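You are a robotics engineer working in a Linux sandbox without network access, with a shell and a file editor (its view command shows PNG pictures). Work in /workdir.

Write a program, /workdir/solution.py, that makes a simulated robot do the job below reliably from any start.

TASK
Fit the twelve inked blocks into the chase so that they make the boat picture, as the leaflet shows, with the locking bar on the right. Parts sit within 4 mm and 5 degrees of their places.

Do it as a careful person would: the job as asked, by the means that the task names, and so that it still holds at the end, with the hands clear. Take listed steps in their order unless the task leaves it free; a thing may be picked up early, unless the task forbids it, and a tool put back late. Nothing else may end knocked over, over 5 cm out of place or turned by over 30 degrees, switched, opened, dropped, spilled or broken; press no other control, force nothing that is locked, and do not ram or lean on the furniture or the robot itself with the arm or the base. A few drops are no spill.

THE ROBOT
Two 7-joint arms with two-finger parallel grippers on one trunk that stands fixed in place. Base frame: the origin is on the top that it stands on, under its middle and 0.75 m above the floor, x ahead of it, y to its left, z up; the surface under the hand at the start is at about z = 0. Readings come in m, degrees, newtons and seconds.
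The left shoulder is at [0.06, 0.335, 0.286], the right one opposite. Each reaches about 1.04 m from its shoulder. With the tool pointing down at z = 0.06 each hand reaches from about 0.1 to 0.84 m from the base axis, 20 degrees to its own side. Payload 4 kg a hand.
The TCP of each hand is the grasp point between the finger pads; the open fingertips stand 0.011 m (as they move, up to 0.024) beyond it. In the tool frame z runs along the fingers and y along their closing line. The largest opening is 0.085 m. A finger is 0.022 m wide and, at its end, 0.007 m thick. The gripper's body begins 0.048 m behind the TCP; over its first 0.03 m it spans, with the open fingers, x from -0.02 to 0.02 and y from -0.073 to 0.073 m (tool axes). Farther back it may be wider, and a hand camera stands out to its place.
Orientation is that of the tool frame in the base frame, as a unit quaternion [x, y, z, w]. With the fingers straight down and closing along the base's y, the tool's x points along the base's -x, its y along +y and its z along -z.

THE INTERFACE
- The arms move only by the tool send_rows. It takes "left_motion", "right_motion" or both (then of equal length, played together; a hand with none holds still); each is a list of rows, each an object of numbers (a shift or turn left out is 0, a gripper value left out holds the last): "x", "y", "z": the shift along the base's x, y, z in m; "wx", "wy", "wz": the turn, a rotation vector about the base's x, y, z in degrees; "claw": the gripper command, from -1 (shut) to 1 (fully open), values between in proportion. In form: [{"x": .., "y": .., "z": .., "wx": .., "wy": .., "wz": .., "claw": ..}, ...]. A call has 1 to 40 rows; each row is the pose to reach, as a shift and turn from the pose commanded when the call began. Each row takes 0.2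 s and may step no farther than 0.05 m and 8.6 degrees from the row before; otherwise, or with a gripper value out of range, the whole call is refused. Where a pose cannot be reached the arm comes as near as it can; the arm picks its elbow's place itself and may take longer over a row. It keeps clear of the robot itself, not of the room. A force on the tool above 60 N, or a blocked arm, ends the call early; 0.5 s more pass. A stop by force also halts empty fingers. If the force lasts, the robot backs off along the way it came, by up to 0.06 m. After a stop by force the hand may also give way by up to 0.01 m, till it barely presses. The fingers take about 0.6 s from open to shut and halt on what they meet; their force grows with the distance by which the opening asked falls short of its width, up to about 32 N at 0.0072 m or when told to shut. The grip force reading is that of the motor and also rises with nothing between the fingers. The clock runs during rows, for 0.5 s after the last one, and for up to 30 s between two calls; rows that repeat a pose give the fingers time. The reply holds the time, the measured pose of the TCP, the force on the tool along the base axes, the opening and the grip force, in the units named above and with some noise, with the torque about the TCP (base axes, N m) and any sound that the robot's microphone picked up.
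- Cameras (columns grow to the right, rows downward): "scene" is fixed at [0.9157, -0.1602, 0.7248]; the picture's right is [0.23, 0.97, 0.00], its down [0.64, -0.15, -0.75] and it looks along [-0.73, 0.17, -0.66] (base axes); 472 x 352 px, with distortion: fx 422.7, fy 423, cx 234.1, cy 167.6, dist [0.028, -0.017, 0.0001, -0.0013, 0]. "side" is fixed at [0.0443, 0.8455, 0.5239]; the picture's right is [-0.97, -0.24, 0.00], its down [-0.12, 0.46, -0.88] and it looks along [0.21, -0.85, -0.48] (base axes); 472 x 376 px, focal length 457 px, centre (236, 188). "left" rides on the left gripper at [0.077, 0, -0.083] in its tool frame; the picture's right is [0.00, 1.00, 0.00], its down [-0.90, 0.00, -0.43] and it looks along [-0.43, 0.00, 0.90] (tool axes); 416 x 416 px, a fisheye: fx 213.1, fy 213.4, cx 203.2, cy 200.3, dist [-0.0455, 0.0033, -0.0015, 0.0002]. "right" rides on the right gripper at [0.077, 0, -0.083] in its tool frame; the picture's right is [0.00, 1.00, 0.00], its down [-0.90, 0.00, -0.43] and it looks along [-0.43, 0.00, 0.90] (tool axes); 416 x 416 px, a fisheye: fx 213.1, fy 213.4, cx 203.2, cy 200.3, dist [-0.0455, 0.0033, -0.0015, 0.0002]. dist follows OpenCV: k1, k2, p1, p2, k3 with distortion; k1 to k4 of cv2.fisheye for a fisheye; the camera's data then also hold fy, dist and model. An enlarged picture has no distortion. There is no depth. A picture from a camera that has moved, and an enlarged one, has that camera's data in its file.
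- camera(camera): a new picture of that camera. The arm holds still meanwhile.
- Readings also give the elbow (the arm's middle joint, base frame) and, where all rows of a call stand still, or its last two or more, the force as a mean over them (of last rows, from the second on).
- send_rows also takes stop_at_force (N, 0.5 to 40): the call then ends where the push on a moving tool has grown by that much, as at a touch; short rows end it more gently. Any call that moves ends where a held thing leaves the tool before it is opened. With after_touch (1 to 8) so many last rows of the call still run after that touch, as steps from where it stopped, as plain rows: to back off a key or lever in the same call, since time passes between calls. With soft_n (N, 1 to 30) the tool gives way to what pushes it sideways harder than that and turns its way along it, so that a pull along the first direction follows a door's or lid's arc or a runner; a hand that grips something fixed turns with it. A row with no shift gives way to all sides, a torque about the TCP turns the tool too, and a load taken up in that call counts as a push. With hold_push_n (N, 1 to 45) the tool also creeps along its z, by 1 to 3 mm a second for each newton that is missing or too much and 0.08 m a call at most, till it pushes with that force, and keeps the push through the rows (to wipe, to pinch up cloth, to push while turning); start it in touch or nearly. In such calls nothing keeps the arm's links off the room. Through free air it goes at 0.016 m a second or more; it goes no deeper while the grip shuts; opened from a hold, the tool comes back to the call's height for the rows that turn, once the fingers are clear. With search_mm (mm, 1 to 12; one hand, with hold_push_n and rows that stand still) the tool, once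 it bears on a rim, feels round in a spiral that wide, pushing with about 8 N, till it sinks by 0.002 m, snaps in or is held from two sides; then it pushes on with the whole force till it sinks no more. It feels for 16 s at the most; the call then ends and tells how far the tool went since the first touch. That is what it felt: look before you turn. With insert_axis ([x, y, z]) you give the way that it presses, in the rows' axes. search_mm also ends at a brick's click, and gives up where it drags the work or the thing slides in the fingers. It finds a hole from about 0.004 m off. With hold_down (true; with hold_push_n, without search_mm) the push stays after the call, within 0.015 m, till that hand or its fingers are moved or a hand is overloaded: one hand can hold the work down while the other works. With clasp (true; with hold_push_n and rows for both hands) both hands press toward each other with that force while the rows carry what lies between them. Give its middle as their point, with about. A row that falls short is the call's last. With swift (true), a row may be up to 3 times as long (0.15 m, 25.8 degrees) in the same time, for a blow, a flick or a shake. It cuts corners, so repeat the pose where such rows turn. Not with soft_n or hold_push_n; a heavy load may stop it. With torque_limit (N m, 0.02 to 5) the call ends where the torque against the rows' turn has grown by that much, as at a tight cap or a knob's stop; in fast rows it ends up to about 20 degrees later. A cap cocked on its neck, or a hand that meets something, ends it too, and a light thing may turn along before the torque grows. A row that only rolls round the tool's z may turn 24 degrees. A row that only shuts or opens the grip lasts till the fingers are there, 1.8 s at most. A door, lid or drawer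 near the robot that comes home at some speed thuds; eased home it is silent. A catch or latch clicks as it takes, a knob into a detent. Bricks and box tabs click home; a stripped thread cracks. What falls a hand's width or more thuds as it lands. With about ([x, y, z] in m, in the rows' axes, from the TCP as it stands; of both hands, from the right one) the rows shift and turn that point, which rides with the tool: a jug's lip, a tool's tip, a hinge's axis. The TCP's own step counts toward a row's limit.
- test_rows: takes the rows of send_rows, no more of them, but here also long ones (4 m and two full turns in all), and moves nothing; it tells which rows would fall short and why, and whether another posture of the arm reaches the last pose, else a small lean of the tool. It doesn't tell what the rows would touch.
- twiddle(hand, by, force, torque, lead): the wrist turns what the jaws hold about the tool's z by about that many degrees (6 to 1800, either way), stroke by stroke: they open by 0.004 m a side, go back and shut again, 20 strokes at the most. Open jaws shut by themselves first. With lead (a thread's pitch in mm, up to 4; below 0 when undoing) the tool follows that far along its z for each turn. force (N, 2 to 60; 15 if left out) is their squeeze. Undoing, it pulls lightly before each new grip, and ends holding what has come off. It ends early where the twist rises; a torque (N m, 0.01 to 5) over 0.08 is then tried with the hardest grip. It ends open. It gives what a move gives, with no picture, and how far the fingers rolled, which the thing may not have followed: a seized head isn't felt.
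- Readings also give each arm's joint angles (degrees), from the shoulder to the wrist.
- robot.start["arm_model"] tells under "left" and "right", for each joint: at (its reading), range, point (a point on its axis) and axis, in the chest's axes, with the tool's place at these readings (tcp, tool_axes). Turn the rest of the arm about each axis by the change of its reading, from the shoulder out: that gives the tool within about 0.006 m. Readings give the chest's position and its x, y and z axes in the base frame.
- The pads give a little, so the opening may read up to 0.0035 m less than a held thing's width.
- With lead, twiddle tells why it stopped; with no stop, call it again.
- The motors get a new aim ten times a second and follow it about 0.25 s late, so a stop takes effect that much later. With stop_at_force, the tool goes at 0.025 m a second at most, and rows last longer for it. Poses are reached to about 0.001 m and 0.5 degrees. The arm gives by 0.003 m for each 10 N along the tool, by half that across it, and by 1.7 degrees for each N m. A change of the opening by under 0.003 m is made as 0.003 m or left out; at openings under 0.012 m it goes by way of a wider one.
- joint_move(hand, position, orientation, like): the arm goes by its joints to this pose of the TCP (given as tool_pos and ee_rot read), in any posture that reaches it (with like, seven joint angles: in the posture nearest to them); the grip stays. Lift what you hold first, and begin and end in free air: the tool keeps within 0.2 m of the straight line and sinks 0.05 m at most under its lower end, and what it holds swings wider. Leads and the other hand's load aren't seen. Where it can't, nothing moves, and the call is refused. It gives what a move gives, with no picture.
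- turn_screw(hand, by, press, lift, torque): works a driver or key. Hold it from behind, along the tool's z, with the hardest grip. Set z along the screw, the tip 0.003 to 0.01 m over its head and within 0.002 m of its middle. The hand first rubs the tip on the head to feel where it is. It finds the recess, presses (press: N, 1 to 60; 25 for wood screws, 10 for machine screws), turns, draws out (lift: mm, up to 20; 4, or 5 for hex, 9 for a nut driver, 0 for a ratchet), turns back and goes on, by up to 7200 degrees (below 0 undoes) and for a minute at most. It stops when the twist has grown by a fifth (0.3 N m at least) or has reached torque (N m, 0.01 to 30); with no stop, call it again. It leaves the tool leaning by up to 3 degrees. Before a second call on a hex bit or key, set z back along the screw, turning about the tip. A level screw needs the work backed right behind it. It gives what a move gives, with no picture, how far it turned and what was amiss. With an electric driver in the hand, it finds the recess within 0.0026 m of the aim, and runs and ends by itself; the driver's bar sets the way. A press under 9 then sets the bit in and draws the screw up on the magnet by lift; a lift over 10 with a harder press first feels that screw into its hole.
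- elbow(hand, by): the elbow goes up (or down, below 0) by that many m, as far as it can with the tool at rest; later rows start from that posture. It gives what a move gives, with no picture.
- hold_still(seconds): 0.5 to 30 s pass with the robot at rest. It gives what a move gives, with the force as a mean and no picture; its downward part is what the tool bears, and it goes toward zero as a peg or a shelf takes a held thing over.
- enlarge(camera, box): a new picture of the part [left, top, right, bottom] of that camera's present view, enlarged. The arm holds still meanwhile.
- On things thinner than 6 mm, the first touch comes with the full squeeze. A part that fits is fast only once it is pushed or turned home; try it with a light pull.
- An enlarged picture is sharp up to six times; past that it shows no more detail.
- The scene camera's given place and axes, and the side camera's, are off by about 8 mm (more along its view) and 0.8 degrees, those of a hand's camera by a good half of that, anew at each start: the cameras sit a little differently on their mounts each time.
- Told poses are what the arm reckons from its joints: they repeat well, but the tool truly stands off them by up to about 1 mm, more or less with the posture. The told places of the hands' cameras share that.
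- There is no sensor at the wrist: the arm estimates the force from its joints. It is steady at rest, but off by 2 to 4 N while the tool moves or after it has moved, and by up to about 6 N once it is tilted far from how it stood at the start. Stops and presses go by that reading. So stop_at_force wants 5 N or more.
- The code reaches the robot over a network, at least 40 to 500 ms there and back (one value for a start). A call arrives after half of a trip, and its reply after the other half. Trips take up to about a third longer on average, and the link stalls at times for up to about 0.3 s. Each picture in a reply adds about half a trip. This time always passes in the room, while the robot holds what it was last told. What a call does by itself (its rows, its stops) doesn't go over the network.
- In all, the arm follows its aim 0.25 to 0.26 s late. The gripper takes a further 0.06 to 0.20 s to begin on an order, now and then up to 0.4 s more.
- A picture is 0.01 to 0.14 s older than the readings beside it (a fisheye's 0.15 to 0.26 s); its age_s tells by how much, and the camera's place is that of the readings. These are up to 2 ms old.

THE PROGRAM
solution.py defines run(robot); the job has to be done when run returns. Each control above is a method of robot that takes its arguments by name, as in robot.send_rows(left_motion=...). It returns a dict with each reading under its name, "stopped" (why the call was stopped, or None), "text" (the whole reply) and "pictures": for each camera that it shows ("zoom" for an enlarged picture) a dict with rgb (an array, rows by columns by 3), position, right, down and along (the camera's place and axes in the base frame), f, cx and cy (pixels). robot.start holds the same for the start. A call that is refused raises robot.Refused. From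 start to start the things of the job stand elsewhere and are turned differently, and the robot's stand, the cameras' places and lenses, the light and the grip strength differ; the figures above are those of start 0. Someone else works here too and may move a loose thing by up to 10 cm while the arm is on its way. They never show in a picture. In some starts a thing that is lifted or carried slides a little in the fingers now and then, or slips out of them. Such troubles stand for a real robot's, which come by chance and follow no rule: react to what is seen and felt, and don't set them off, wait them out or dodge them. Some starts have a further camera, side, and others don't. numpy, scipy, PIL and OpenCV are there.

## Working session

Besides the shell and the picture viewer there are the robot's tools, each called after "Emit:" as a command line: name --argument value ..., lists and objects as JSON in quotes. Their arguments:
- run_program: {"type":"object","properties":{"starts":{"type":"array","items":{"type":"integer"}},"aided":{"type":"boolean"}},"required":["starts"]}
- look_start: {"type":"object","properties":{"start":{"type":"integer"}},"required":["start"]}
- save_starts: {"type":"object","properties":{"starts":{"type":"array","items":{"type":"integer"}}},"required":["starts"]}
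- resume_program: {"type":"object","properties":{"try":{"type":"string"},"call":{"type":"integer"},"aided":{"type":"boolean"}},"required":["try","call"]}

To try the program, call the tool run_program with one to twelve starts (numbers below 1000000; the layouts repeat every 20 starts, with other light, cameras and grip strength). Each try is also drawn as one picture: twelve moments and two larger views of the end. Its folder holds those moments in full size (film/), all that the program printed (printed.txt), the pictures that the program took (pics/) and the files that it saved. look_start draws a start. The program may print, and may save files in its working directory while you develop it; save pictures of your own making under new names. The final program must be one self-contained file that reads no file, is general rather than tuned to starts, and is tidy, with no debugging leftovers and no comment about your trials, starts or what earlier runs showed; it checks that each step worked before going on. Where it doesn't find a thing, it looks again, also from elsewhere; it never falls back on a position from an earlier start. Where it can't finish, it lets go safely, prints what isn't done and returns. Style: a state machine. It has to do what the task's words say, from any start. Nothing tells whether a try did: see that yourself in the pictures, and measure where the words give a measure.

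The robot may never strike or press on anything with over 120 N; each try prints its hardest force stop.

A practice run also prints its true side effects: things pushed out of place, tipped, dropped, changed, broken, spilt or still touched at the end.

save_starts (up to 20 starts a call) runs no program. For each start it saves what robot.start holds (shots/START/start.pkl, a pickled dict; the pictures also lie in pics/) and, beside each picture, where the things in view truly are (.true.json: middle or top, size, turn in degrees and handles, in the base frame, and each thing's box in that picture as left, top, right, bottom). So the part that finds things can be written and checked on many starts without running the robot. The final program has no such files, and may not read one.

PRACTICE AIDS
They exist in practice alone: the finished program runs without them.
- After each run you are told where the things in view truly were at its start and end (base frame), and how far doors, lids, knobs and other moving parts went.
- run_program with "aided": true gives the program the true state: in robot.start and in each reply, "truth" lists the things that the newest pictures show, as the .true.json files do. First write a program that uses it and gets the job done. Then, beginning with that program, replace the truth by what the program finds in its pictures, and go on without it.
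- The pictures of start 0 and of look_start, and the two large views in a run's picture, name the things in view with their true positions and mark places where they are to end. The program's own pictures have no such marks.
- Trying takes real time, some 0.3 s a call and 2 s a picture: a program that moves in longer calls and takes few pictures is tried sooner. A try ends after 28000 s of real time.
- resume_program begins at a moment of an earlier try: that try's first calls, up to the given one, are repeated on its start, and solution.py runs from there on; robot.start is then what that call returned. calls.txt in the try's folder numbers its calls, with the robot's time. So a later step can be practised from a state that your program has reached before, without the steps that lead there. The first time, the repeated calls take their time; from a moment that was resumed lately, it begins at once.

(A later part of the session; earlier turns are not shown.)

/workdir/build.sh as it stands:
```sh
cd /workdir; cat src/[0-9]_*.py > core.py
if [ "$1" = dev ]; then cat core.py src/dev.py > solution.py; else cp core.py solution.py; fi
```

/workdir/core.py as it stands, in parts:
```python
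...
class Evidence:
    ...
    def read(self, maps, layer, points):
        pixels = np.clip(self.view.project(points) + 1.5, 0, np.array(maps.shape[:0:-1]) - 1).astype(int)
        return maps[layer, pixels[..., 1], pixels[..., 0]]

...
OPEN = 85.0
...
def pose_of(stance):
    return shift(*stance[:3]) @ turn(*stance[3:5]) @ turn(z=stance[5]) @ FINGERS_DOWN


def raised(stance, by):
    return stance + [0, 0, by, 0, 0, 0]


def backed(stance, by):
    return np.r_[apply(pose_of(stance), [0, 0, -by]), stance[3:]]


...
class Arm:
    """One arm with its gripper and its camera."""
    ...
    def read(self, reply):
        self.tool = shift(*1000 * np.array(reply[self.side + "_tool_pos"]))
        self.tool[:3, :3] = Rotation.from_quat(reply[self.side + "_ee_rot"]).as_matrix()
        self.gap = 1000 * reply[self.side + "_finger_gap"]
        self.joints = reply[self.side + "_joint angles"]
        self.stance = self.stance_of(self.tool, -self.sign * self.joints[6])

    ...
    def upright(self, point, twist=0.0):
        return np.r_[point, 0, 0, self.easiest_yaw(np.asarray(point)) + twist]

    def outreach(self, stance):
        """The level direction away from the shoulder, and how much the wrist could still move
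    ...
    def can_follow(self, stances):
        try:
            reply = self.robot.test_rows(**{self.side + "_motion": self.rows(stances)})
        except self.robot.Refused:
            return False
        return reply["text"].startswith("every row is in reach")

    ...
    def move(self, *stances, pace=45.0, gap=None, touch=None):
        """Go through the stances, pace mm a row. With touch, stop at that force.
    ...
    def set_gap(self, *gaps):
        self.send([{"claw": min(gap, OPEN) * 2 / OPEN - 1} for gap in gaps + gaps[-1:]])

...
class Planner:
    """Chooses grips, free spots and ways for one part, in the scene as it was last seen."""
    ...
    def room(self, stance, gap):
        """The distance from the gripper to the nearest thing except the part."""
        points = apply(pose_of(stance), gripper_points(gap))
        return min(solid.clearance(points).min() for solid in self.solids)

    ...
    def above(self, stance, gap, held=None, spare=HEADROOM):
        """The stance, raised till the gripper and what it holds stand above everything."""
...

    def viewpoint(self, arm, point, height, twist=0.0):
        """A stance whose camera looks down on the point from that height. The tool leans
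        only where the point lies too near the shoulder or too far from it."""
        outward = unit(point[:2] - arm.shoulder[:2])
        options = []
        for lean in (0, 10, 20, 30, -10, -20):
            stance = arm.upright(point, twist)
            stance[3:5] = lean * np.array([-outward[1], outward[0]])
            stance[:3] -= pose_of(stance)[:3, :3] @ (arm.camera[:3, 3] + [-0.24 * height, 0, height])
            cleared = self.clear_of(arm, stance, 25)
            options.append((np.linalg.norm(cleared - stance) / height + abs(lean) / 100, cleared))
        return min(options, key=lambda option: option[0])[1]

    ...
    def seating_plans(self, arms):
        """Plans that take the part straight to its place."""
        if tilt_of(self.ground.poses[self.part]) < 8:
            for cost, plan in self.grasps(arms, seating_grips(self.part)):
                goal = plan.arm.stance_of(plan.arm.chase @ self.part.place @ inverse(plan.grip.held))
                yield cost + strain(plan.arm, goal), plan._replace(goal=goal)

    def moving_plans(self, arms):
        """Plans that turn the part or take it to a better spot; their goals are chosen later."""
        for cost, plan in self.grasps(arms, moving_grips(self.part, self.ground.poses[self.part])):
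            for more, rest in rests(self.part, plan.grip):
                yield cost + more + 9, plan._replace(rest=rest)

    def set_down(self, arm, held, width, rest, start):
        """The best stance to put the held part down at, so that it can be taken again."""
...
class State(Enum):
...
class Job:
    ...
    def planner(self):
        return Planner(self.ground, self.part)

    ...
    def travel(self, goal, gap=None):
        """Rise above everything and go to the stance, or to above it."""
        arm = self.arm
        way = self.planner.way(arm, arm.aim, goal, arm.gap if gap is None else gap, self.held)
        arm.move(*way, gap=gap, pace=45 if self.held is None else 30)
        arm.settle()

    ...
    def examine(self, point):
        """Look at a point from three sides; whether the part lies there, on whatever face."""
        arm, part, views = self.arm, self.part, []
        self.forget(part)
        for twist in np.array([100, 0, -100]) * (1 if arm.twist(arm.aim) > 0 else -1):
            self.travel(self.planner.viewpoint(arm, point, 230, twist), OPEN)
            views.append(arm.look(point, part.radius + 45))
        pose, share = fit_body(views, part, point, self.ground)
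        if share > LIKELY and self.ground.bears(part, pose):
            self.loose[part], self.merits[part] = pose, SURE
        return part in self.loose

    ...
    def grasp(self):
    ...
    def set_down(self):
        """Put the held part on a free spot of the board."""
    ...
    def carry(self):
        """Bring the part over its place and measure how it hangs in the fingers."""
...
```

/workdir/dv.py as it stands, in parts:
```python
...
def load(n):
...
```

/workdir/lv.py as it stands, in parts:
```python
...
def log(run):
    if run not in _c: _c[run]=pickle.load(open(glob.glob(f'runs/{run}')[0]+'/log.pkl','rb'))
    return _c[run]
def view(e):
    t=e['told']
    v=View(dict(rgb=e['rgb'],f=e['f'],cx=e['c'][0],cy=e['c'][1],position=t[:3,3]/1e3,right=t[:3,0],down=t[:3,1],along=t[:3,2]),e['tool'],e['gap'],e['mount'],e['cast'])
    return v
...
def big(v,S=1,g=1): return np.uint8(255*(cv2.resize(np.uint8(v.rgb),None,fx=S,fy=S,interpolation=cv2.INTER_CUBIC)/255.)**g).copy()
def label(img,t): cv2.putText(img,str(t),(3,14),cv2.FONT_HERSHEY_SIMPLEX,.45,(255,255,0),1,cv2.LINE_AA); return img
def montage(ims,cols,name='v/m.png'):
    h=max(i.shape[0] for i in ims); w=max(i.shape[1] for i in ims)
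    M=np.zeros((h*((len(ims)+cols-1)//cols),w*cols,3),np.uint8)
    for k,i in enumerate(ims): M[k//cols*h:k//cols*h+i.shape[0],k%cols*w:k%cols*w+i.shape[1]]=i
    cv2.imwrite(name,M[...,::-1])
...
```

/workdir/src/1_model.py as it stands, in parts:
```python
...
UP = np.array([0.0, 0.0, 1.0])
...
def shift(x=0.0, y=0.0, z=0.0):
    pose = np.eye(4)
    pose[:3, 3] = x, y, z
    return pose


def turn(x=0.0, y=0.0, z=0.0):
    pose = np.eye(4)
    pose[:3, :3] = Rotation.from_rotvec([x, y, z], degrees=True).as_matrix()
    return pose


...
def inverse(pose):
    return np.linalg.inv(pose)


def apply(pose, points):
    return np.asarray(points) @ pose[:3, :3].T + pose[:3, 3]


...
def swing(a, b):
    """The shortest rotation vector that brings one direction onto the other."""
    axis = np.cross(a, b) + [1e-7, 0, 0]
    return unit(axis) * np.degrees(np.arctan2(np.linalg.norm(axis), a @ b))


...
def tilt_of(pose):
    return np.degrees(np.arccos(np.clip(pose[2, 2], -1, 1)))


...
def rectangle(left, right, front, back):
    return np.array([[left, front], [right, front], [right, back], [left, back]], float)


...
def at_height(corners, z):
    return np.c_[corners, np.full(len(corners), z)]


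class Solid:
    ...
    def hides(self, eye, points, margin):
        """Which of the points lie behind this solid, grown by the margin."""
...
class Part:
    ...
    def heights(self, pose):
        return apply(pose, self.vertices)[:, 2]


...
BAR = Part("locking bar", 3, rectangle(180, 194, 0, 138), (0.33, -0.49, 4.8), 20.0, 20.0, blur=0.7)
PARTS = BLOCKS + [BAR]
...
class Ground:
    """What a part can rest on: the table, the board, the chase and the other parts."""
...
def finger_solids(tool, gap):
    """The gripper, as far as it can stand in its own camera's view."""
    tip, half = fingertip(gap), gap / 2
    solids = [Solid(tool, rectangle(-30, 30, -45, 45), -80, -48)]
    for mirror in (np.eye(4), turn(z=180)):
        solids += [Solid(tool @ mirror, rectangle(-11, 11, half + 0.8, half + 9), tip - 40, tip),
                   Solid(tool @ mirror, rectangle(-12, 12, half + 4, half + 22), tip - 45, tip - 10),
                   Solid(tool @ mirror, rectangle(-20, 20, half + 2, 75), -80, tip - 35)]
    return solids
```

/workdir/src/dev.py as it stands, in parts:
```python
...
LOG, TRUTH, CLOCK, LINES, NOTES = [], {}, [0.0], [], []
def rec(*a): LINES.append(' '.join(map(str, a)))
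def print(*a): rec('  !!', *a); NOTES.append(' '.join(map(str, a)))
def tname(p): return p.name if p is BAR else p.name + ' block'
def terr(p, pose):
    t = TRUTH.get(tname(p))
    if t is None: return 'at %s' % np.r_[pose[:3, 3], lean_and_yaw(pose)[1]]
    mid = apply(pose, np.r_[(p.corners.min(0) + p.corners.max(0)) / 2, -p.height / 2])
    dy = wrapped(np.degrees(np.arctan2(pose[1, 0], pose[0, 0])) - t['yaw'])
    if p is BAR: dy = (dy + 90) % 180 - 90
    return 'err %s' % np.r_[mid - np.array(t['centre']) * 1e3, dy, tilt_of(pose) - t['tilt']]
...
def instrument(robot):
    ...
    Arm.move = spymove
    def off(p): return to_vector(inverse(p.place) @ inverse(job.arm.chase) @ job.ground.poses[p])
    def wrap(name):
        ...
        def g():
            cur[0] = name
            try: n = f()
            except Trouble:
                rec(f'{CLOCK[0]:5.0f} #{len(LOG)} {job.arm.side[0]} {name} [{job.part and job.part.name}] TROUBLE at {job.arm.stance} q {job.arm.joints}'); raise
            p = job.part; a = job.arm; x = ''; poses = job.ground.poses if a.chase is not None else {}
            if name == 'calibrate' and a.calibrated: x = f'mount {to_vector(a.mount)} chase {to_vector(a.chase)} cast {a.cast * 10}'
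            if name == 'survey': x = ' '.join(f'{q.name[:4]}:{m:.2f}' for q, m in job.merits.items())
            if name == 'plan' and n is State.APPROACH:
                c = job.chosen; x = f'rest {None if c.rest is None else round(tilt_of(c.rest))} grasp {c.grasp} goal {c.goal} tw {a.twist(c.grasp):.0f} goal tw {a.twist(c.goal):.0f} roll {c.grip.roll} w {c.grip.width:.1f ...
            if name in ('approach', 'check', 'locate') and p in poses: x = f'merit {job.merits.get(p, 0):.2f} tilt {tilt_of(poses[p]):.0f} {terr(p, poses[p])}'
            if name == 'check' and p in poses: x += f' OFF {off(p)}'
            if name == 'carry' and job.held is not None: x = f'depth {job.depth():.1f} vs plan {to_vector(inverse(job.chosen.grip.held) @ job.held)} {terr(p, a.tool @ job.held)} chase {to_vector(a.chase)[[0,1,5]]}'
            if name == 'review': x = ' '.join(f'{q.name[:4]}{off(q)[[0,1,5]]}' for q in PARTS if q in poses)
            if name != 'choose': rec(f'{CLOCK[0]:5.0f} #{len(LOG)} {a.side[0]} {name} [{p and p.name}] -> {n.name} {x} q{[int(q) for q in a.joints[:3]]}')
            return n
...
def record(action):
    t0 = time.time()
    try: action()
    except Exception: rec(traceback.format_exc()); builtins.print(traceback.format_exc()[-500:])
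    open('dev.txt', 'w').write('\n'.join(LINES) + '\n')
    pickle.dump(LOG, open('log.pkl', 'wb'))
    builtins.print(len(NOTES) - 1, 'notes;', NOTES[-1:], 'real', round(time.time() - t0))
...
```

```bash
cd /workdir && sed -n 326,378p src/5_job.py; ls runs; cat runs/008_start24/dev.txt | grep -v lag | head -40
```

```text
        self.held = shift(tip[0, 3], 0, tip[2, 3]) @ plan.grip.held
        arm.move(self.planner.above(arm.aim, arm.gap, self.held), pace=12)
        if not self.holding():
            raise Trouble("it slipped out of the fingers")
        return State.CARRY if plan.rest is None else State.SET_DOWN

    def set_down(self):
        """Put the held part on a free spot of the board."""
        arm, part, plan = self.arm, self.part, self.chosen
        goal = plan.goal if plan.rest is not None else self.planner.set_down(
            arm, self.held, plan.grip.width, shift(z=part.height), arm.aim)
        if goal is None:
            raise Trouble("there is no free spot for it")
        self.travel(goal)
        if not self.holding():
            raise Trouble("it slipped out of the fingers")
        arm.move(raised(goal, -1), pace=5, touch=TOUCH)
        self.let_go()
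        return State.CHOOSE if tilt_of(self.loose[part]) < 4 else State.LOCATE

    def carry(self):
        """Bring the part over its place and measure how it hangs in the fingers."""
        arm, part = self.arm, self.part
        self.travel(self.chosen.goal)
        if not self.holding():
            raise Trouble("it slipped out of the fingers")
        expected = arm.tool @ self.held
        fit = fit_held(arm.look(expected[:3, 3], part.radius + 15), part, expected)
        if merit(fit) < 0.65:
            print(f"{part.name}: not seen clearly in the fingers")
            return State.SET_DOWN
        self.held = inverse(arm.tool) @ fit.pose
        if not 1.0 < self.depth() < (7.5 if part is BAR else 10) or tilt_of(fit.pose) > 15:
            print(f"{part.name}: hangs badly in the fingers")
            return State.SET_DOWN
        self.sight_chase(self.solids() + [part.solid(fit.pose)])
        return State.SEAT

    def depth(self):
        """How far the fingertips reach below the held part's top."""
        return -apply(inverse(self.held), gripper_points(self.arm.gap))[:, 2].min()

    def seat(self):
        """Lower the part beside its neighbours, push it against them and let go."""
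        arm, part = self.arm, self.part

        def at(x, y, lift, pitch=0.0):
            pose = arm.chase @ shift(x, y, lift) @ part.place @ turn(x=pitch)
            return arm.stance_of(pose @ inverse(self.held), arm.twist(arm.aim))

        def lower(stance):
            if not arm.move(stance, pace=4, touch=TOUCH) or arm.stance[2] - stance[2] > 2.5:
                raise Trouble("it came down on something")
002_start0
003_start9
004_start9
005_start9
006_start0
006_start1
006_start11
006_start13
006_start2
006_start3
006_start5
006_start6
007_start0
007_start1
007_start2
007_start3
008_start21
008_start22
008_start24
008_start25
008_start27
008_start28
008_start30
008_start32
008_start35
008_start36
008_start37
008_start38
   12 #1 r find_chase [None] -> CALIBRATE  q[63, 12, 24]
      STOP stopped in row 7 (right hand): the force on the tool changed by as muc
   35 #6 r calibrate [None] -> SURVEY mount [-4.8  2.5 -7.2  0.7 -0.2  0.6] chase [275.  119.7  25.7  -0.   -0.  -90.1] cast [-0.4  0.6  0. ] q[89, 35, 32]
   51 #8 l survey [None] -> CALIBRATE sea:0.99 head:0.92 sail:0.69 hill:0.96 dawn:1.00 tops:0.96 lock:0.93 gull:0.95 q[-9, 8, 36]
      STOP stopped in row 7 (left hand): the force on the tool changed by as much
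   76 #13 l calibrate [None] -> SURVEY mount [ 0.4 -5.3 -0.  -0.3  0.1 -0.1] chase [274.6 120.7  26.   -0.   -0.  -90. ] cast [-0.4  1.1  0. ] q[62, 17, 12]
   85 #15 l survey [None] -> CHOOSE sea:0.99 head:0.92 sail:0.93 hill:0.96 dawn:1.00 tops:0.96 lock:0.93 gull:0.95 jib:0.88 clou:0.98 sun:0.89 hull:0.90 wake:0.98 q[1, 9, 40]
   92 #15 r plan [sea] -> APPROACH seating True grasp [ 300.  -229.9   50.8    0.    -0.   -65. ] tw 92 goal tw 18 roll 0 w 43.7 open 58 q[7, 11, 57]
   97 #16 r approach [sea] -> GRASP merit 0.97 tilt 0 err [-0.3 -0.6 -0.3 -0.2  0. ] q[35, 21, 17]
  104 #16 r grasp [sea] -> CARRY  q[37, 17, 18]
      STOP stopped in row 11 (right hand): the held thing left the tool; the comm
  106 #16 r carry [sea] TROUBLE at [260.8  -4.2  94.   -0.5  -0.1 -78.1] q [75.7, 29.2, 23.7, 116.2, -17.8, 38.5, 61.4]
  !! sea: stopped in row 11 (right hand): the held thing left the tool
  110 #16 r recover [sea] -> LOCATE  q[77, 23, 25]
  !! sea: not found
  196 #33 l locate [sea] -> FINISH  q[-8, 15, 38]
  !! Not done: sea, hull, wake, headland, jib, sail, hill, cloud, dawn sky, topsail, gull, sun, locking bar
  201 #33 l finish [sea] -> DONE  q[-14, 8, 29]
```

```bash
cd /workdir && cat > t15.py <<'E'
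from lv import *
ims=[]
for a in sys.argv[1:]:
    run,ns=a.split(':')
    for n in ns.split(','):
        e=log(run)[int(n)-1]; v=view(e); img=big(v,1,.6)
        rows,cols=np.mgrid[:v.rgb.shape[0],:v.rgb.shape[1]]
        pts=apply(v.camera,300*at_height((np.c_[cols.ravel(),rows.ravel()]-v.centre)/v.focal,1.0))
        for s,c in zip(v.fingers,[(255,0,0),(0,255,0),(0,255,255),(255,0,255)]*2):
            m=np.uint8(s.hides(v.eye,pts,0.6).reshape(rows.shape))
            cv2.drawContours(img,cv2.findContours(m,cv2.RETR_LIST,cv2.CHAIN_APPROX_SIMPLE)[0],-1,c,1)
        ims.append(label(img,f"{run} {n} gap {e['gap']:.0f}"))
montage(ims,2)
E
python t15.py 008_start38:31,32,1 008_start24:17
```

```text
(no output)
```

View /workdir/v/m.png

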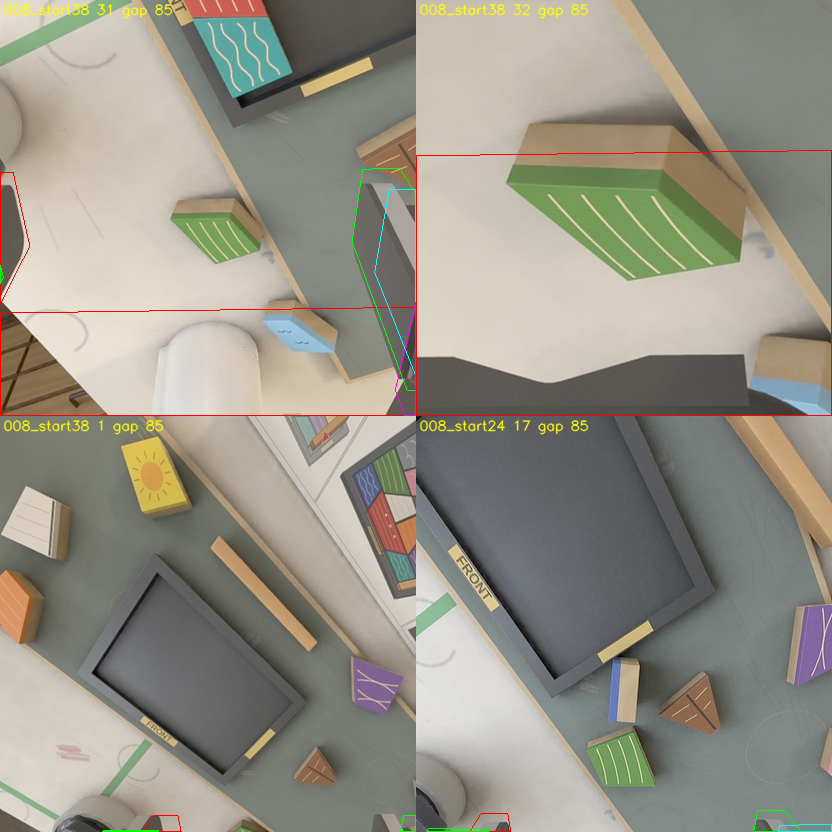

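```bash
cd /workdir && python - <<'E'
from lv import *
e=log('008_start38')[31]; v=view(e)
for px in [(20,356),(300,354),(330,354),(132,382)]:
    ray=np.r_[(np.array(px)-v.centre)/v.focal,1]
    a,b=apply(inverse(v.tool),[v.eye,apply(v.camera,ray)])
    d=b-a
    print(px,[ (a+d*(z-a[2])/d[2]).round(1) for z in (-48,-55,-60)])
E
```

```text
(20, 356) [array([  8. , -10.3, -48. ]), array([ 20.1,  -7.1, -55. ]), array([ 28.7,  -4.8, -60. ])]
(300, 354) [array([  7.7,  12.9, -48. ]), array([ 19.8,  12.1, -55. ]), array([ 28.5,  11.4, -60. ])]
(330, 354) [array([  7.6,  15.4, -48. ]), array([ 19.7,  14.1, -55. ]), array([ 28.4,  13.2, -60. ])]
(132, 382) [array([  4.1,  -1.3, -48. ]), array([ 16.8,   0.3, -55. ]), array([ 26. ,   1.5, -60. ])]
```

```bash
cd /workdir && python - <<'E'
import re
def sub(f,a,b):
    s=open(f).read(); assert s.count(a)==1,(f,a,s.count(a)); open(f,'w').write(s.replace(a,b))
sub('src/1_model.py','rectangle(-30, 30, -45, 45), -80, -48)','rectangle(-20, 20, -45, 45), -80, -54)')
sub('src/4_plan.py','''    def viewpoint(self, arm, point, height, twist=0.0):
        """A stance whose camera looks down on the point from that height. The tool leans
        only where the point lies too near the shoulder or too far from it."""''','''    def viewpoint(self, arm, point, height, twist=0.0, slant=0.24):
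        """A stance whose camera looks down on the point from that height. The tool leans
        only where the point lies too near the shoulder or too far from it."""''')
sub('src/4_plan.py','[-0.24 * height, 0, height]','[-slant * height, 0, height]')
sub('src/5_job.py','self.planner.viewpoint(arm, point, 230, twist), OPEN)\n            views','self.planner.viewpoint(arm, point, 200, twist, slant=0.6), OPEN)\n            views')
E
sh build.sh dev
cat > t7.py <<'E'
import json,glob,pickle,time,sys
from core import *
np.set_printoptions(suppress=True,linewidth=200,precision=0)
class R: pass
def scene(n):
    r=R(); r.start=pickle.load(open(f'shots/{n}/start.pkl','rb'))
    T={}
    for f in glob.glob(f'shots/{n}/pics/*.true.json'):
        d=json.load(open(f))
        for t in (d if isinstance(d,list) else d['things']): T[t['name']]=t
    arms=[Arm(r,'right'),Arm(r,'left')]
    c=np.array(T['printing chase']['centre'][:2])*1e3 if 'printing chase' in T else np.array(T['woodcut board']['centre'][:2])*1e3-[30,0]
    chase=shift(*c,26)@turn(z=-90)
    for a in arms: a.chase=chase
    poses={}
    for p in PARTS:
        t=T.get(p.name if p is BAR else p.name+' block')
        if t is None: continue
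        poses[p]=shift(*np.array(t['centre'])*1e3)@turn(y=-t['tilt'])@turn(z=t['yaw'])@shift(*-(p.corners.min(0)+p.corners.max(0))/2,p.height/2)
    return arms,chase,poses
def best(pl,arms):
    o=list(pl.seating_plans(arms)); c=min([c for c,_ in o],default=np.inf)
    if c>6: o+=pl.moving_plans(arms)
    o.sort(key=lambda x:x[0])
    for c,b in o[:30]:
        if c==np.inf: break
        g=b.goal if b.rest is None else pl.set_down(b.arm,b.grip.held,b.grip.width,b.rest,b.grasp)
        if g is not None: return c,b._replace(goal=g)
    return np.inf,None
if __name__=='__main__':
  for n in range(20):
    arms,chase,poses=scene(n); out=[str(chase[:2,3]),str(len(poses))]
    for p in list(poses):
        t0=time.time(); c,b=best(Planner(Ground(chase,poses),p),arms)
        if b is None: out.append(f'{p.name} NONE {poses[p][:3,3]}')
        elif c>6: out.append(f"{p.name}{poses[p][:2,3]}t{tilt_of(poses[p]):.0f} c{c:.0f} {b.arm.side[0]}{'S' if b.rest is None else 'M'} lean{b.grasp[3:5]} r{b.grip.roll} ->{b.goal[:2]} {time.time()-t0:.0f}s")
        del poses[p]
    print(n,' | '.join(out))
E
python t7.py
```

```text
0 [275.  20.] | 13 | sea[ 316. -297.]t0 c7 lS lean[0. 0.] r0 ->[228.  95.] 0s | wake[305. 418.]t0 c10 lM lean[-15.   0.] r0 ->[351. 404.] 0s | headland[ 148. -170.]t13 c10 lM lean[ 6. -4.] r0 ->[348. 316.] 1s | cloud[215. 331.]t0 c8 rS lean[0. 0.] r0 ->[321. 100.] 0s | gull[ 189. -342.]t0 c11 rM lean[-5. 25.] r0 ->[ 349. -352.] 0s
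1 [275.  20.] | 13 | sea[ 304. -352.]t0 c10 rM lean[-15.   2.] r0 ->[ 351. -256.] 0s | wake[312. 476.]t30 c10 lM lean[-8. -2.] r0 ->[351. 421.] 0s | cloud[215. 331.]t0 c8 rS lean[0. 0.] r0 ->[321. 100.] 0s | gull[ 193. -316.]t0 c9 lS lean[0. 0.] r0 ->[321.  -8.] 0s
2 [225. -30.] | 13 | sea[ 306. -352.]t0 c10 rM lean[15.  3.] r0 ->[ 331. -324.] 0s | wake[251. 329.]t0 c11 lM lean[-25.   4.] r0 ->[331. 261.] 0s | headland[ 104. -207.]t17 c11 lM lean[-5. -1.] r0 ->[328. 264.] 0s | gull[ 156. -431.]t0 c11 rM lean[19. 17.] r0 ->[ 329. -414.] 0s
3 [275. 120.] | 13 | sea[ 303. -257.]t0 c10 rM lean[-11.  10.] r0 ->[ 321. -186.] 0s | hull[391. 450.]t0 c9 lM lean[0. 0.] r0 ->[378. 420.] 0s | jib[297. 320.]t0 c10 lM lean[14.  5.] r0 ->[352. 353.] 0s | sail[213. 310.]t0 c6 rS lean[0. 0.] r0 ->[274. 110.] 0s | cloud[215. 431.]t0 c10 lM lean[ 3. 15.] r0 ->[319. 444.] 0s
4 [275. 120.] | 13 | hull[405. 462.]t0 c9 lM lean[0. 0.] r0 ->[378. 420.] 0s | jib[298. 310.]t0 c8 rS lean[0. 0.] r0 ->[274. 146.] 0s | sail[212. 310.]t0 c6 rS lean[0. 0.] r0 ->[274. 110.] 0s | cloud[215. 431.]t0 c10 lM lean[ 3. 15.] r0 ->[319. 444.] 0s | gull[ 141. -269.]t21 c12 rM lean[ 1. 25.] r0 ->[ 319. -197.] 0s
5 [275. -30.] | 13 | wake[309. 352.]t0 c10 lM lean[ 2. 15.] r0 ->[351. 354.] 0s | dawn sky[ 443. -398.]t27 c11 rM lean[  3. -16.] r0 ->[ 378. -296.] 0s | gull[ 179. -317.]t0 c6 lS lean[0. 0.] r0 ->[321. -58.] 0s
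6 [275. 120.] | 13 | sea[ 306. -197.]t0 c8 rS lean[0. 0.] r0 ->[228. 195.] 1s | hull[332. 443.]t0 c9 lM lean[0. 0.] r0 ->[348. 450.] 0s | headland[ 138. -100.]t16 c9 lM lean[ -4. -15.] r0 ->[378. 419.] 1s | jib[317. 338.]t0 c10 lM lean[ 4. 15.] r0 ->[352. 413.] 0s | sail[213. 310.]t0 c6 rS lean[0. 0.] r0 ->[274. 110.] 0s | cloud[215. 431.]t0 c10 lM lean[ 3. 15.] r0 ->[319. 444.] 0s | gull[ 134. -209.]t16 c11 rM lean[-16.   8.] r0 ->[ 319. -223.] 1s
7 [275.  20.] | 13 | wake[301. 379.]t0 c10 lM lean[-15.   3.] r0 ->[351. 374.] 0s | headland[ 158. -206.]t19 c11 lM lean[ 6. -2.] r0 ->[348. 313.] 0s | cloud[215. 331.]t0 c8 rS lean[0. 0.] r0 ->[321. 100.] 0s | gull[ 184. -320.]t0 c9 lS lean[0. 0.] r0 ->[321.  -8.] 0s
8 [275. -30.] | 13 | sea[ 311. -355.]t0 c10 rM lean[10. 11.] r0 ->[ 321. -414.] 0s | wake[299. 357.]t0 c10 lM lean[-14.   4.] r0 ->[351. 366.] 0s | gull[ 173. -346.]t0 c12 lS lean[0. 0.] r0 ->[321. -58.] 0s
9 [275.  20.] | 13 | sea[ 298. -306.]t0 c7 lS lean[0. 0.] r0 ->[228.  95.] 0s | wake[286. 347.]t0 c10 lM lean[-14.   5.] r0 ->[351. 356.] 0s | cloud[215. 331.]t0 c8 rS lean[0. 0.] r0 ->[321. 100.] 0s | dawn sky[ 427. -385.]t0 c10 rM lean[ -1. -15.] r0 ->[ 379. -364.] 0s | gull[ 183. -330.]t0 c7 lS lean[0. 0.] r0 ->[321.  -8.] 0s
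10 [275.  70.] | 13 | sea[ 341. -292.]t0 c7 rS lean[0. 0.] r0 ->[228. 145.] 0s | wake[303. 405.]t0 c10 lM lean[ 5. 14.] r0 ->[351. 394.] 0s | cloud[215. 381.]t0 c11 lM lean[ 4. 25.] r0 ->[319. 421.] 0s | dawn sky[ 445. -312.]t20 c11 rM lean[ -1. -15.] r0 ->[ 380. -288.] 0s | gull[ 176. -329.]t0 c9 lS lean[0. 0.] r0 ->[321.  42.] 0s
11 [275. 120.] | 13 | hull[391. 450.]t0 c9 lM lean[0. 0.] r0 ->[378. 420.] 0s | sail[213. 310.]t0 c6 rS lean[0. 0.] r0 ->[274. 110.] 0s | cloud[215. 431.]t0 c10 lM lean[ 3. 15.] r0 ->[319. 444.] 0s | dawn sky[ 445. -253.]t21 c10 rM lean[  2. -16.] r0 ->[ 379. -238.] 0s | gull[ 153. -204.]t16 c10 rM lean[-20.  -3.] r0 ->[ 319. -222.] 1s | sun[438. 229.]t0 c11 lM lean[  2. -15.] r0 ->[377. 295.] 0s
12 [275.  20.] | 13 | sea[ 308. -283.]t0 c8 lS lean[0. 0.] r0 ->[228.  95.] 0s | wake[301. 379.]t0 c10 lM lean[-15.   3.] r0 ->[351. 374.] 0s | cloud[215. 331.]t0 c8 rS lean[0. 0.] r0 ->[321. 100.] 0s | gull[ 161. -268.]t21 c11 rM lean[-29.   4.] r0 ->[ 319. -236.] 0s
13 [275.  20.] | 13 | wake[301. 379.]t0 c10 lM lean[-15.   3.] r0 ->[351. 374.] 0s | cloud[215. 331.]t0 c8 rS lean[0. 0.] r0 ->[321. 100.] 0s | gull[ 151. -381.]t20 c11 rM lean[30. -4.] r0 ->[ 349. -361.] 0s
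14 [275. 120.] | 13 | hull[364. 406.]t0 c9 lM lean[0. 0.] r0 ->[378. 420.] 0s | headland[ 158. -120.]t19 c9 rM lean[-10.  -8.] r0 ->[ 293. -185.] 1s | jib[297. 320.]t0 c10 lM lean[14.  5.] r0 ->[352. 353.] 0s | sail[212. 310.]t0 c6 rS lean[0. 0.] r0 ->[274. 110.] 0s | cloud[215. 431.]t0 c10 lM lean[ 3. 15.] r0 ->[319. 444.] 0s
15 [275.  20.] | 13 | sea[ 291. -317.]t0 c10 rM lean[ 3. 15.] r0 ->[ 351. -376.] 0s | wake[301. 379.]t0 c10 lM lean[-15.   3.] r0 ->[351. 374.] 0s | headland[ 159. -203.]t21 c11 lM lean[-5. -1.] r0 ->[378. 283.] 0s | cloud[215. 331.]t0 c8 rS lean[0. 0.] r0 ->[321. 100.] 0s | gull[ 157. -347.]t19 c14 rM lean[ 2. 25.] r0 ->[ 305. -155.] 0s
16 [275. 120.] | 13 | hull[377. 409.]t0 c9 lM lean[0. 0.] r0 ->[348. 420.] 0s | jib[297. 320.]t0 c10 lM lean[14.  5.] r0 ->[322. 443.] 0s | sail[136. 250.]t17 c12 rM lean[-7. -4.] r0 ->[ 352. -184.] 0s | cloud[215. 431.]t0 c10 lM lean[ 3. 15.] r0 ->[319. 444.] 0s
17 [275. -80.] | 13 | sea[ 285. -381.]t0 c10 rM lean[-14.   5.] r0 ->[ 351. -344.] 0s | wake[320. 373.]t20 c10 lM lean[ 5. -1.] r0 ->[351. 317.] 0s | gull[ 174. -469.]t0 c11 rM lean[24. -8.] r0 ->[ 319. -482.] 0s
18 [275.  20.] | 13 | sea[ 307. -361.]t0 c10 rM lean[ 6. 14.] r0 ->[ 381. -214.] 0s | wake[302. 361.]t0 c10 lM lean[-10.  11.] r0 ->[351. 356.] 0s | cloud[215. 331.]t0 c8 rS lean[0. 0.] r0 ->[321. 100.] 0s | gull[ 155. -310.]t23 c12 rM lean[-4. 25.] r0 ->[ 349. -297.] 0s
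19 [275. 120.] | 13 | sea[ 299. -270.]t0 c10 rM lean[12.  9.] r0 ->[ 295. -153.] 0s | hull[385. 463.]t0 c9 lM lean[0. 0.] r0 ->[378. 450.] 0s | headland[143. -75.]t0 c7 rS lean[0. 0.] r0 ->[274. 191.] 0s | jib[297. 320.]t0 c10 lM lean[14.  5.] r0 ->[352. 413.] 0s | sail[213. 310.]t0 c6 rS lean[0. 0.] r0 ->[274. 110.] 0s | cloud[215. 431.]t0 c10 lM lean[ 3. 15.] r0 ->[319. 444.] 0s
```

```bash
cd /workdir && cat > t16.py <<'E'
from t7 import *
arms,chase,poses=scene(0)
rng=np.random.default_rng(int(sys.argv[1])); spot=np.array(eval(sys.argv[2]),float)
def fall(p,pose,z):
    "settle on the nearest face"
    faces=[-UP,UP]+[np.r_[n,0] for n in p.normals]
    n=min(faces,key=lambda n:(pose[:3,:3]@n)[2]); mid=apply(pose,p.middle)
    q=turn(*swing(pose[:3,:3]@n,-UP))@pose; q[:3,3]=0; q=shift(*mid)@q@shift(*-p.middle)
    return shift(z=z-p.heights(q).min())@q
for p in PARTS:
    out=[]
    for k,n in enumerate([UP]+[np.r_[n,0] for n in p.normals]):
        pose=shift(*spot)@turn(z=rng.uniform(0,360))@turn(*swing(n,-UP))@shift(*-p.middle); pose=shift(z=spot[2]-p.heights(pose).min())@pose
        if p is BAR and k==0: continue
        s=''
        for step in range(6):
            c,b=best(Planner(Ground(chase,{p:pose}),p),arms)
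            if b is None: s+=' NONE'; break
            if b.rest is None: s+=' S'; break
            raw=pose_of(b.goal)@b.grip.held; pose=fall(p,raw,12)
            if p is BAR and pose[2,2]<-.5: pose=pose@shift(*p.middle)@turn(y=180)@shift(*-p.middle)
            s+=f' {b.arm.side[0]}{np.linalg.norm(b.grasp[3:5]):.0f}>{np.linalg.norm(b.goal[3:5]):.0f}t{tilt_of(raw):.0f}'
        out.append(s)
    print(p.name,' |'.join(out))
E
python t16.py 0 "(300,-200,12)" > v/a.txt & python t16.py 1 "(275,20,16)" > v/b.txt; wait; cat v/a.txt v/b.txt
```

```text
sea  r35>49t98 r25>46t29 S | r15>48t42 S | r25>46t29 S | r15>48t42 S | r15>46t29 S
hull  r35>49t98 r25>46t29 S | r15>48t42 S | r15>48t42 S | r15>48t42 S | r15>48t42 S
wake  r35>47t98 r15>46t29 S | r15>48t42 S | r15>46t29 S | r15>48t42 S | r28>46t29 S
headland  r35>47t98 r15>46t29 S | r15>48t42 S | r27>46t29 S | r15>48t42 S | r15>46t29 S
jib  r35>50t98 r27>46t29 S | r15>48t42 S | r0>48t42 S | r15>48t42 S | r27>46t29 S
sail  r35>47t98 r15>46t29 S | r15>48t42 S | r30>46t29 S | r15>48t42 S | r15>46t29 S
hill  r35>47t98 r15>46t29 S | r15>48t42 S | r15>46t29 S | r15>48t42 S | r30>46t29 S
cloud  r35>47t98 r15>46t29 S | r15>48t42 S | r27>46t19 S | r15>48t42 S | r15>46t29 S
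dawn sky  r35>50t98 r27>46t29 S | r15>48t42 S | r27>46t29 S | r15>48t42 S | r27>46t19 S
topsail  r35>50t98 r0>48t42 S | r0>48t42 S | r30>46t29 S | r15>48t42 S | r27>46t29 S
gull  r35>48t98 r19>46t29 S | r15>48t42 S | r19>46t29 S | r15>48t42 S | r30>46t29 S
sun  r35>48t98 r19>46t29 S | r15>48t42 S | r15>46t29 S | r15>48t42 S | r12>48t42 S
locking bar  r46>44t0 S | r46>44t90 r46>44t0 S | r46>44t0 S | l46>44t90 r46>44t0 S
sea  r35>47t98 r0>48t42 S | r0>48t42 S | r25>46t29 S | r0>48t42 S | r15>46t29 S
hull  r35>49t98 r32>46t19 S | r0>48t42 S | r28>46t29 S | r0>48t42 S | r25>46t29 S
wake  r35>47t98 r15>46t29 S | r0>48t42 S | r15>46t29 S | r0>48t42 S | r28>46t29 S
headland  r35>47t98 r15>46t29 S | r0>48t42 S | r27>46t29 S | r0>48t42 S | r15>46t29 S
jib  r35>47t98 r15>46t29 S | r0>48t42 S | r15>46t29 S | r0>48t42 S | r27>46t29 S
sail  r35>47t98 r0>48t42 S | r0>48t42 S | r30>46t29 S | r0>48t42 S | r15>46t29 S
hill  r35>47t98 r15>46t29 S | r0>48t42 S | r15>46t29 S | r0>48t42 S | r30>46t29 S
cloud  r35>47t98 r15>46t29 S | r0>48t42 S | r18>46t29 S | r0>48t42 S | r15>46t29 S
dawn sky  l35>48t98 l18>46t29 S | r0>48t42 S | r27>46t29 S | r0>48t42 S | r18>46t29 S
topsail  r35>50t98 r0>48t42 S | r0>48t42 S | r30>46t29 S | r0>48t42 S | r27>46t29 S
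gull  r35>48t98 r19>46t29 S | r0>48t42 S | r19>46t29 S | r0>48t42 S | r30>46t29 S
sun  r35>47t98 r0>48t42 S | r0>48t42 S | r15>46t29 S | r0>48t42 S | r19>46t29 S
locking bar  r46>44t0 S | r46>44t90 r46>44t180 S | r46>44t0 S | l46>44t90 r46>44t0 S
```

```bash
cd /workdir && cat >> src/dev.py <<'E'
DROPS = 0
def with_drops(job):
    """Practice only: let some parts go in the air, to have fallen parts to pick up."""
    rng = np.random.default_rng(int(job.arm.lens['rgb'].sum())); done = set(); carry = job.carry
    def dropping():
        arm, p = job.arm, job.part
        if p in done or rng.random() > DROPS:
            done.add(p); return carry()
        done.add(p)
        for _ in range(30):
            spot = apply(arm.chase, [rng.uniform(-190, 190), rng.uniform(-90, 70), 40])
            st = arm.upright(spot, rng.uniform(-100, 100)); lean = rng.choice([0, 30, 60, 68])
            st[3] = -arm.sign * lean
            st = raised(job.planner.above(st, 85, job.held), rng.uniform(0, 25))
            way = job.planner.way(arm, arm.aim, st, arm.gap, job.held)
            if min(arm.outreach(st)[1:]) > 10 and job.planner.room(st, 85) > 5 and arm.can_follow(way): break
        else: return carry()
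        job.travel(st); arm.set_gap(OPEN); job.loose[p] = arm.tool @ job.held; job.held = None
        arm.move(backed(arm.aim, 40)); up = arm.aim.copy(); up[3:5] = 0; arm.move(up)
        rec('  ## practice drop of', p.name, 'lean', lean, 'at', spot)
        return State.LOCATE
    job.carry = dropping
    return job
def run(robot):
    record(with_drops(instrument(robot)).run)
E
sed -i 's/^DROPS = .*/DROPS = 0.5/' src/dev.py
python - <<'E'
s=open('/workdir/src/dev.py').read()
s=s.replace("""            if name in ('approach', 'check', 'locate') and p in poses: x = f'merit {job.merits.get(p, 0):.2f} tilt {tilt_of(poses[p]):.0f} {terr(p, poses[p])}'
""","""            if name in ('approach', 'check', 'locate') and p in poses: x = f'merit {job.merits.get(p, 0):.2f} tilt {tilt_of(poses[p]):.0f} at {poses[p][:3, 3]} {terr(p, poses[p])}'
            if name == 'locate' and p not in poses: x = str({k: TRUTH.get(tname(p), {}).get(k) for k in ('centre', 'tilt')})
""")
s=s.replace("""    def off(p):""","""    body = fit_body
    def spybody(views, part, point, ground):
        pose, share = body(views, part, point, ground)
        rec(f'      BODY #{len(LOG)} at {point} share {share:.2f} tilt {tilt_of(pose):.0f} {terr(part, pose)}')
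        return pose, share
    globals()['fit_body'] = spybody
    def off(p):""")
open('/workdir/src/dev.py','w').write(s)
E
sh build.sh dev; python -c "import solution"
```

```text
(no output)
```

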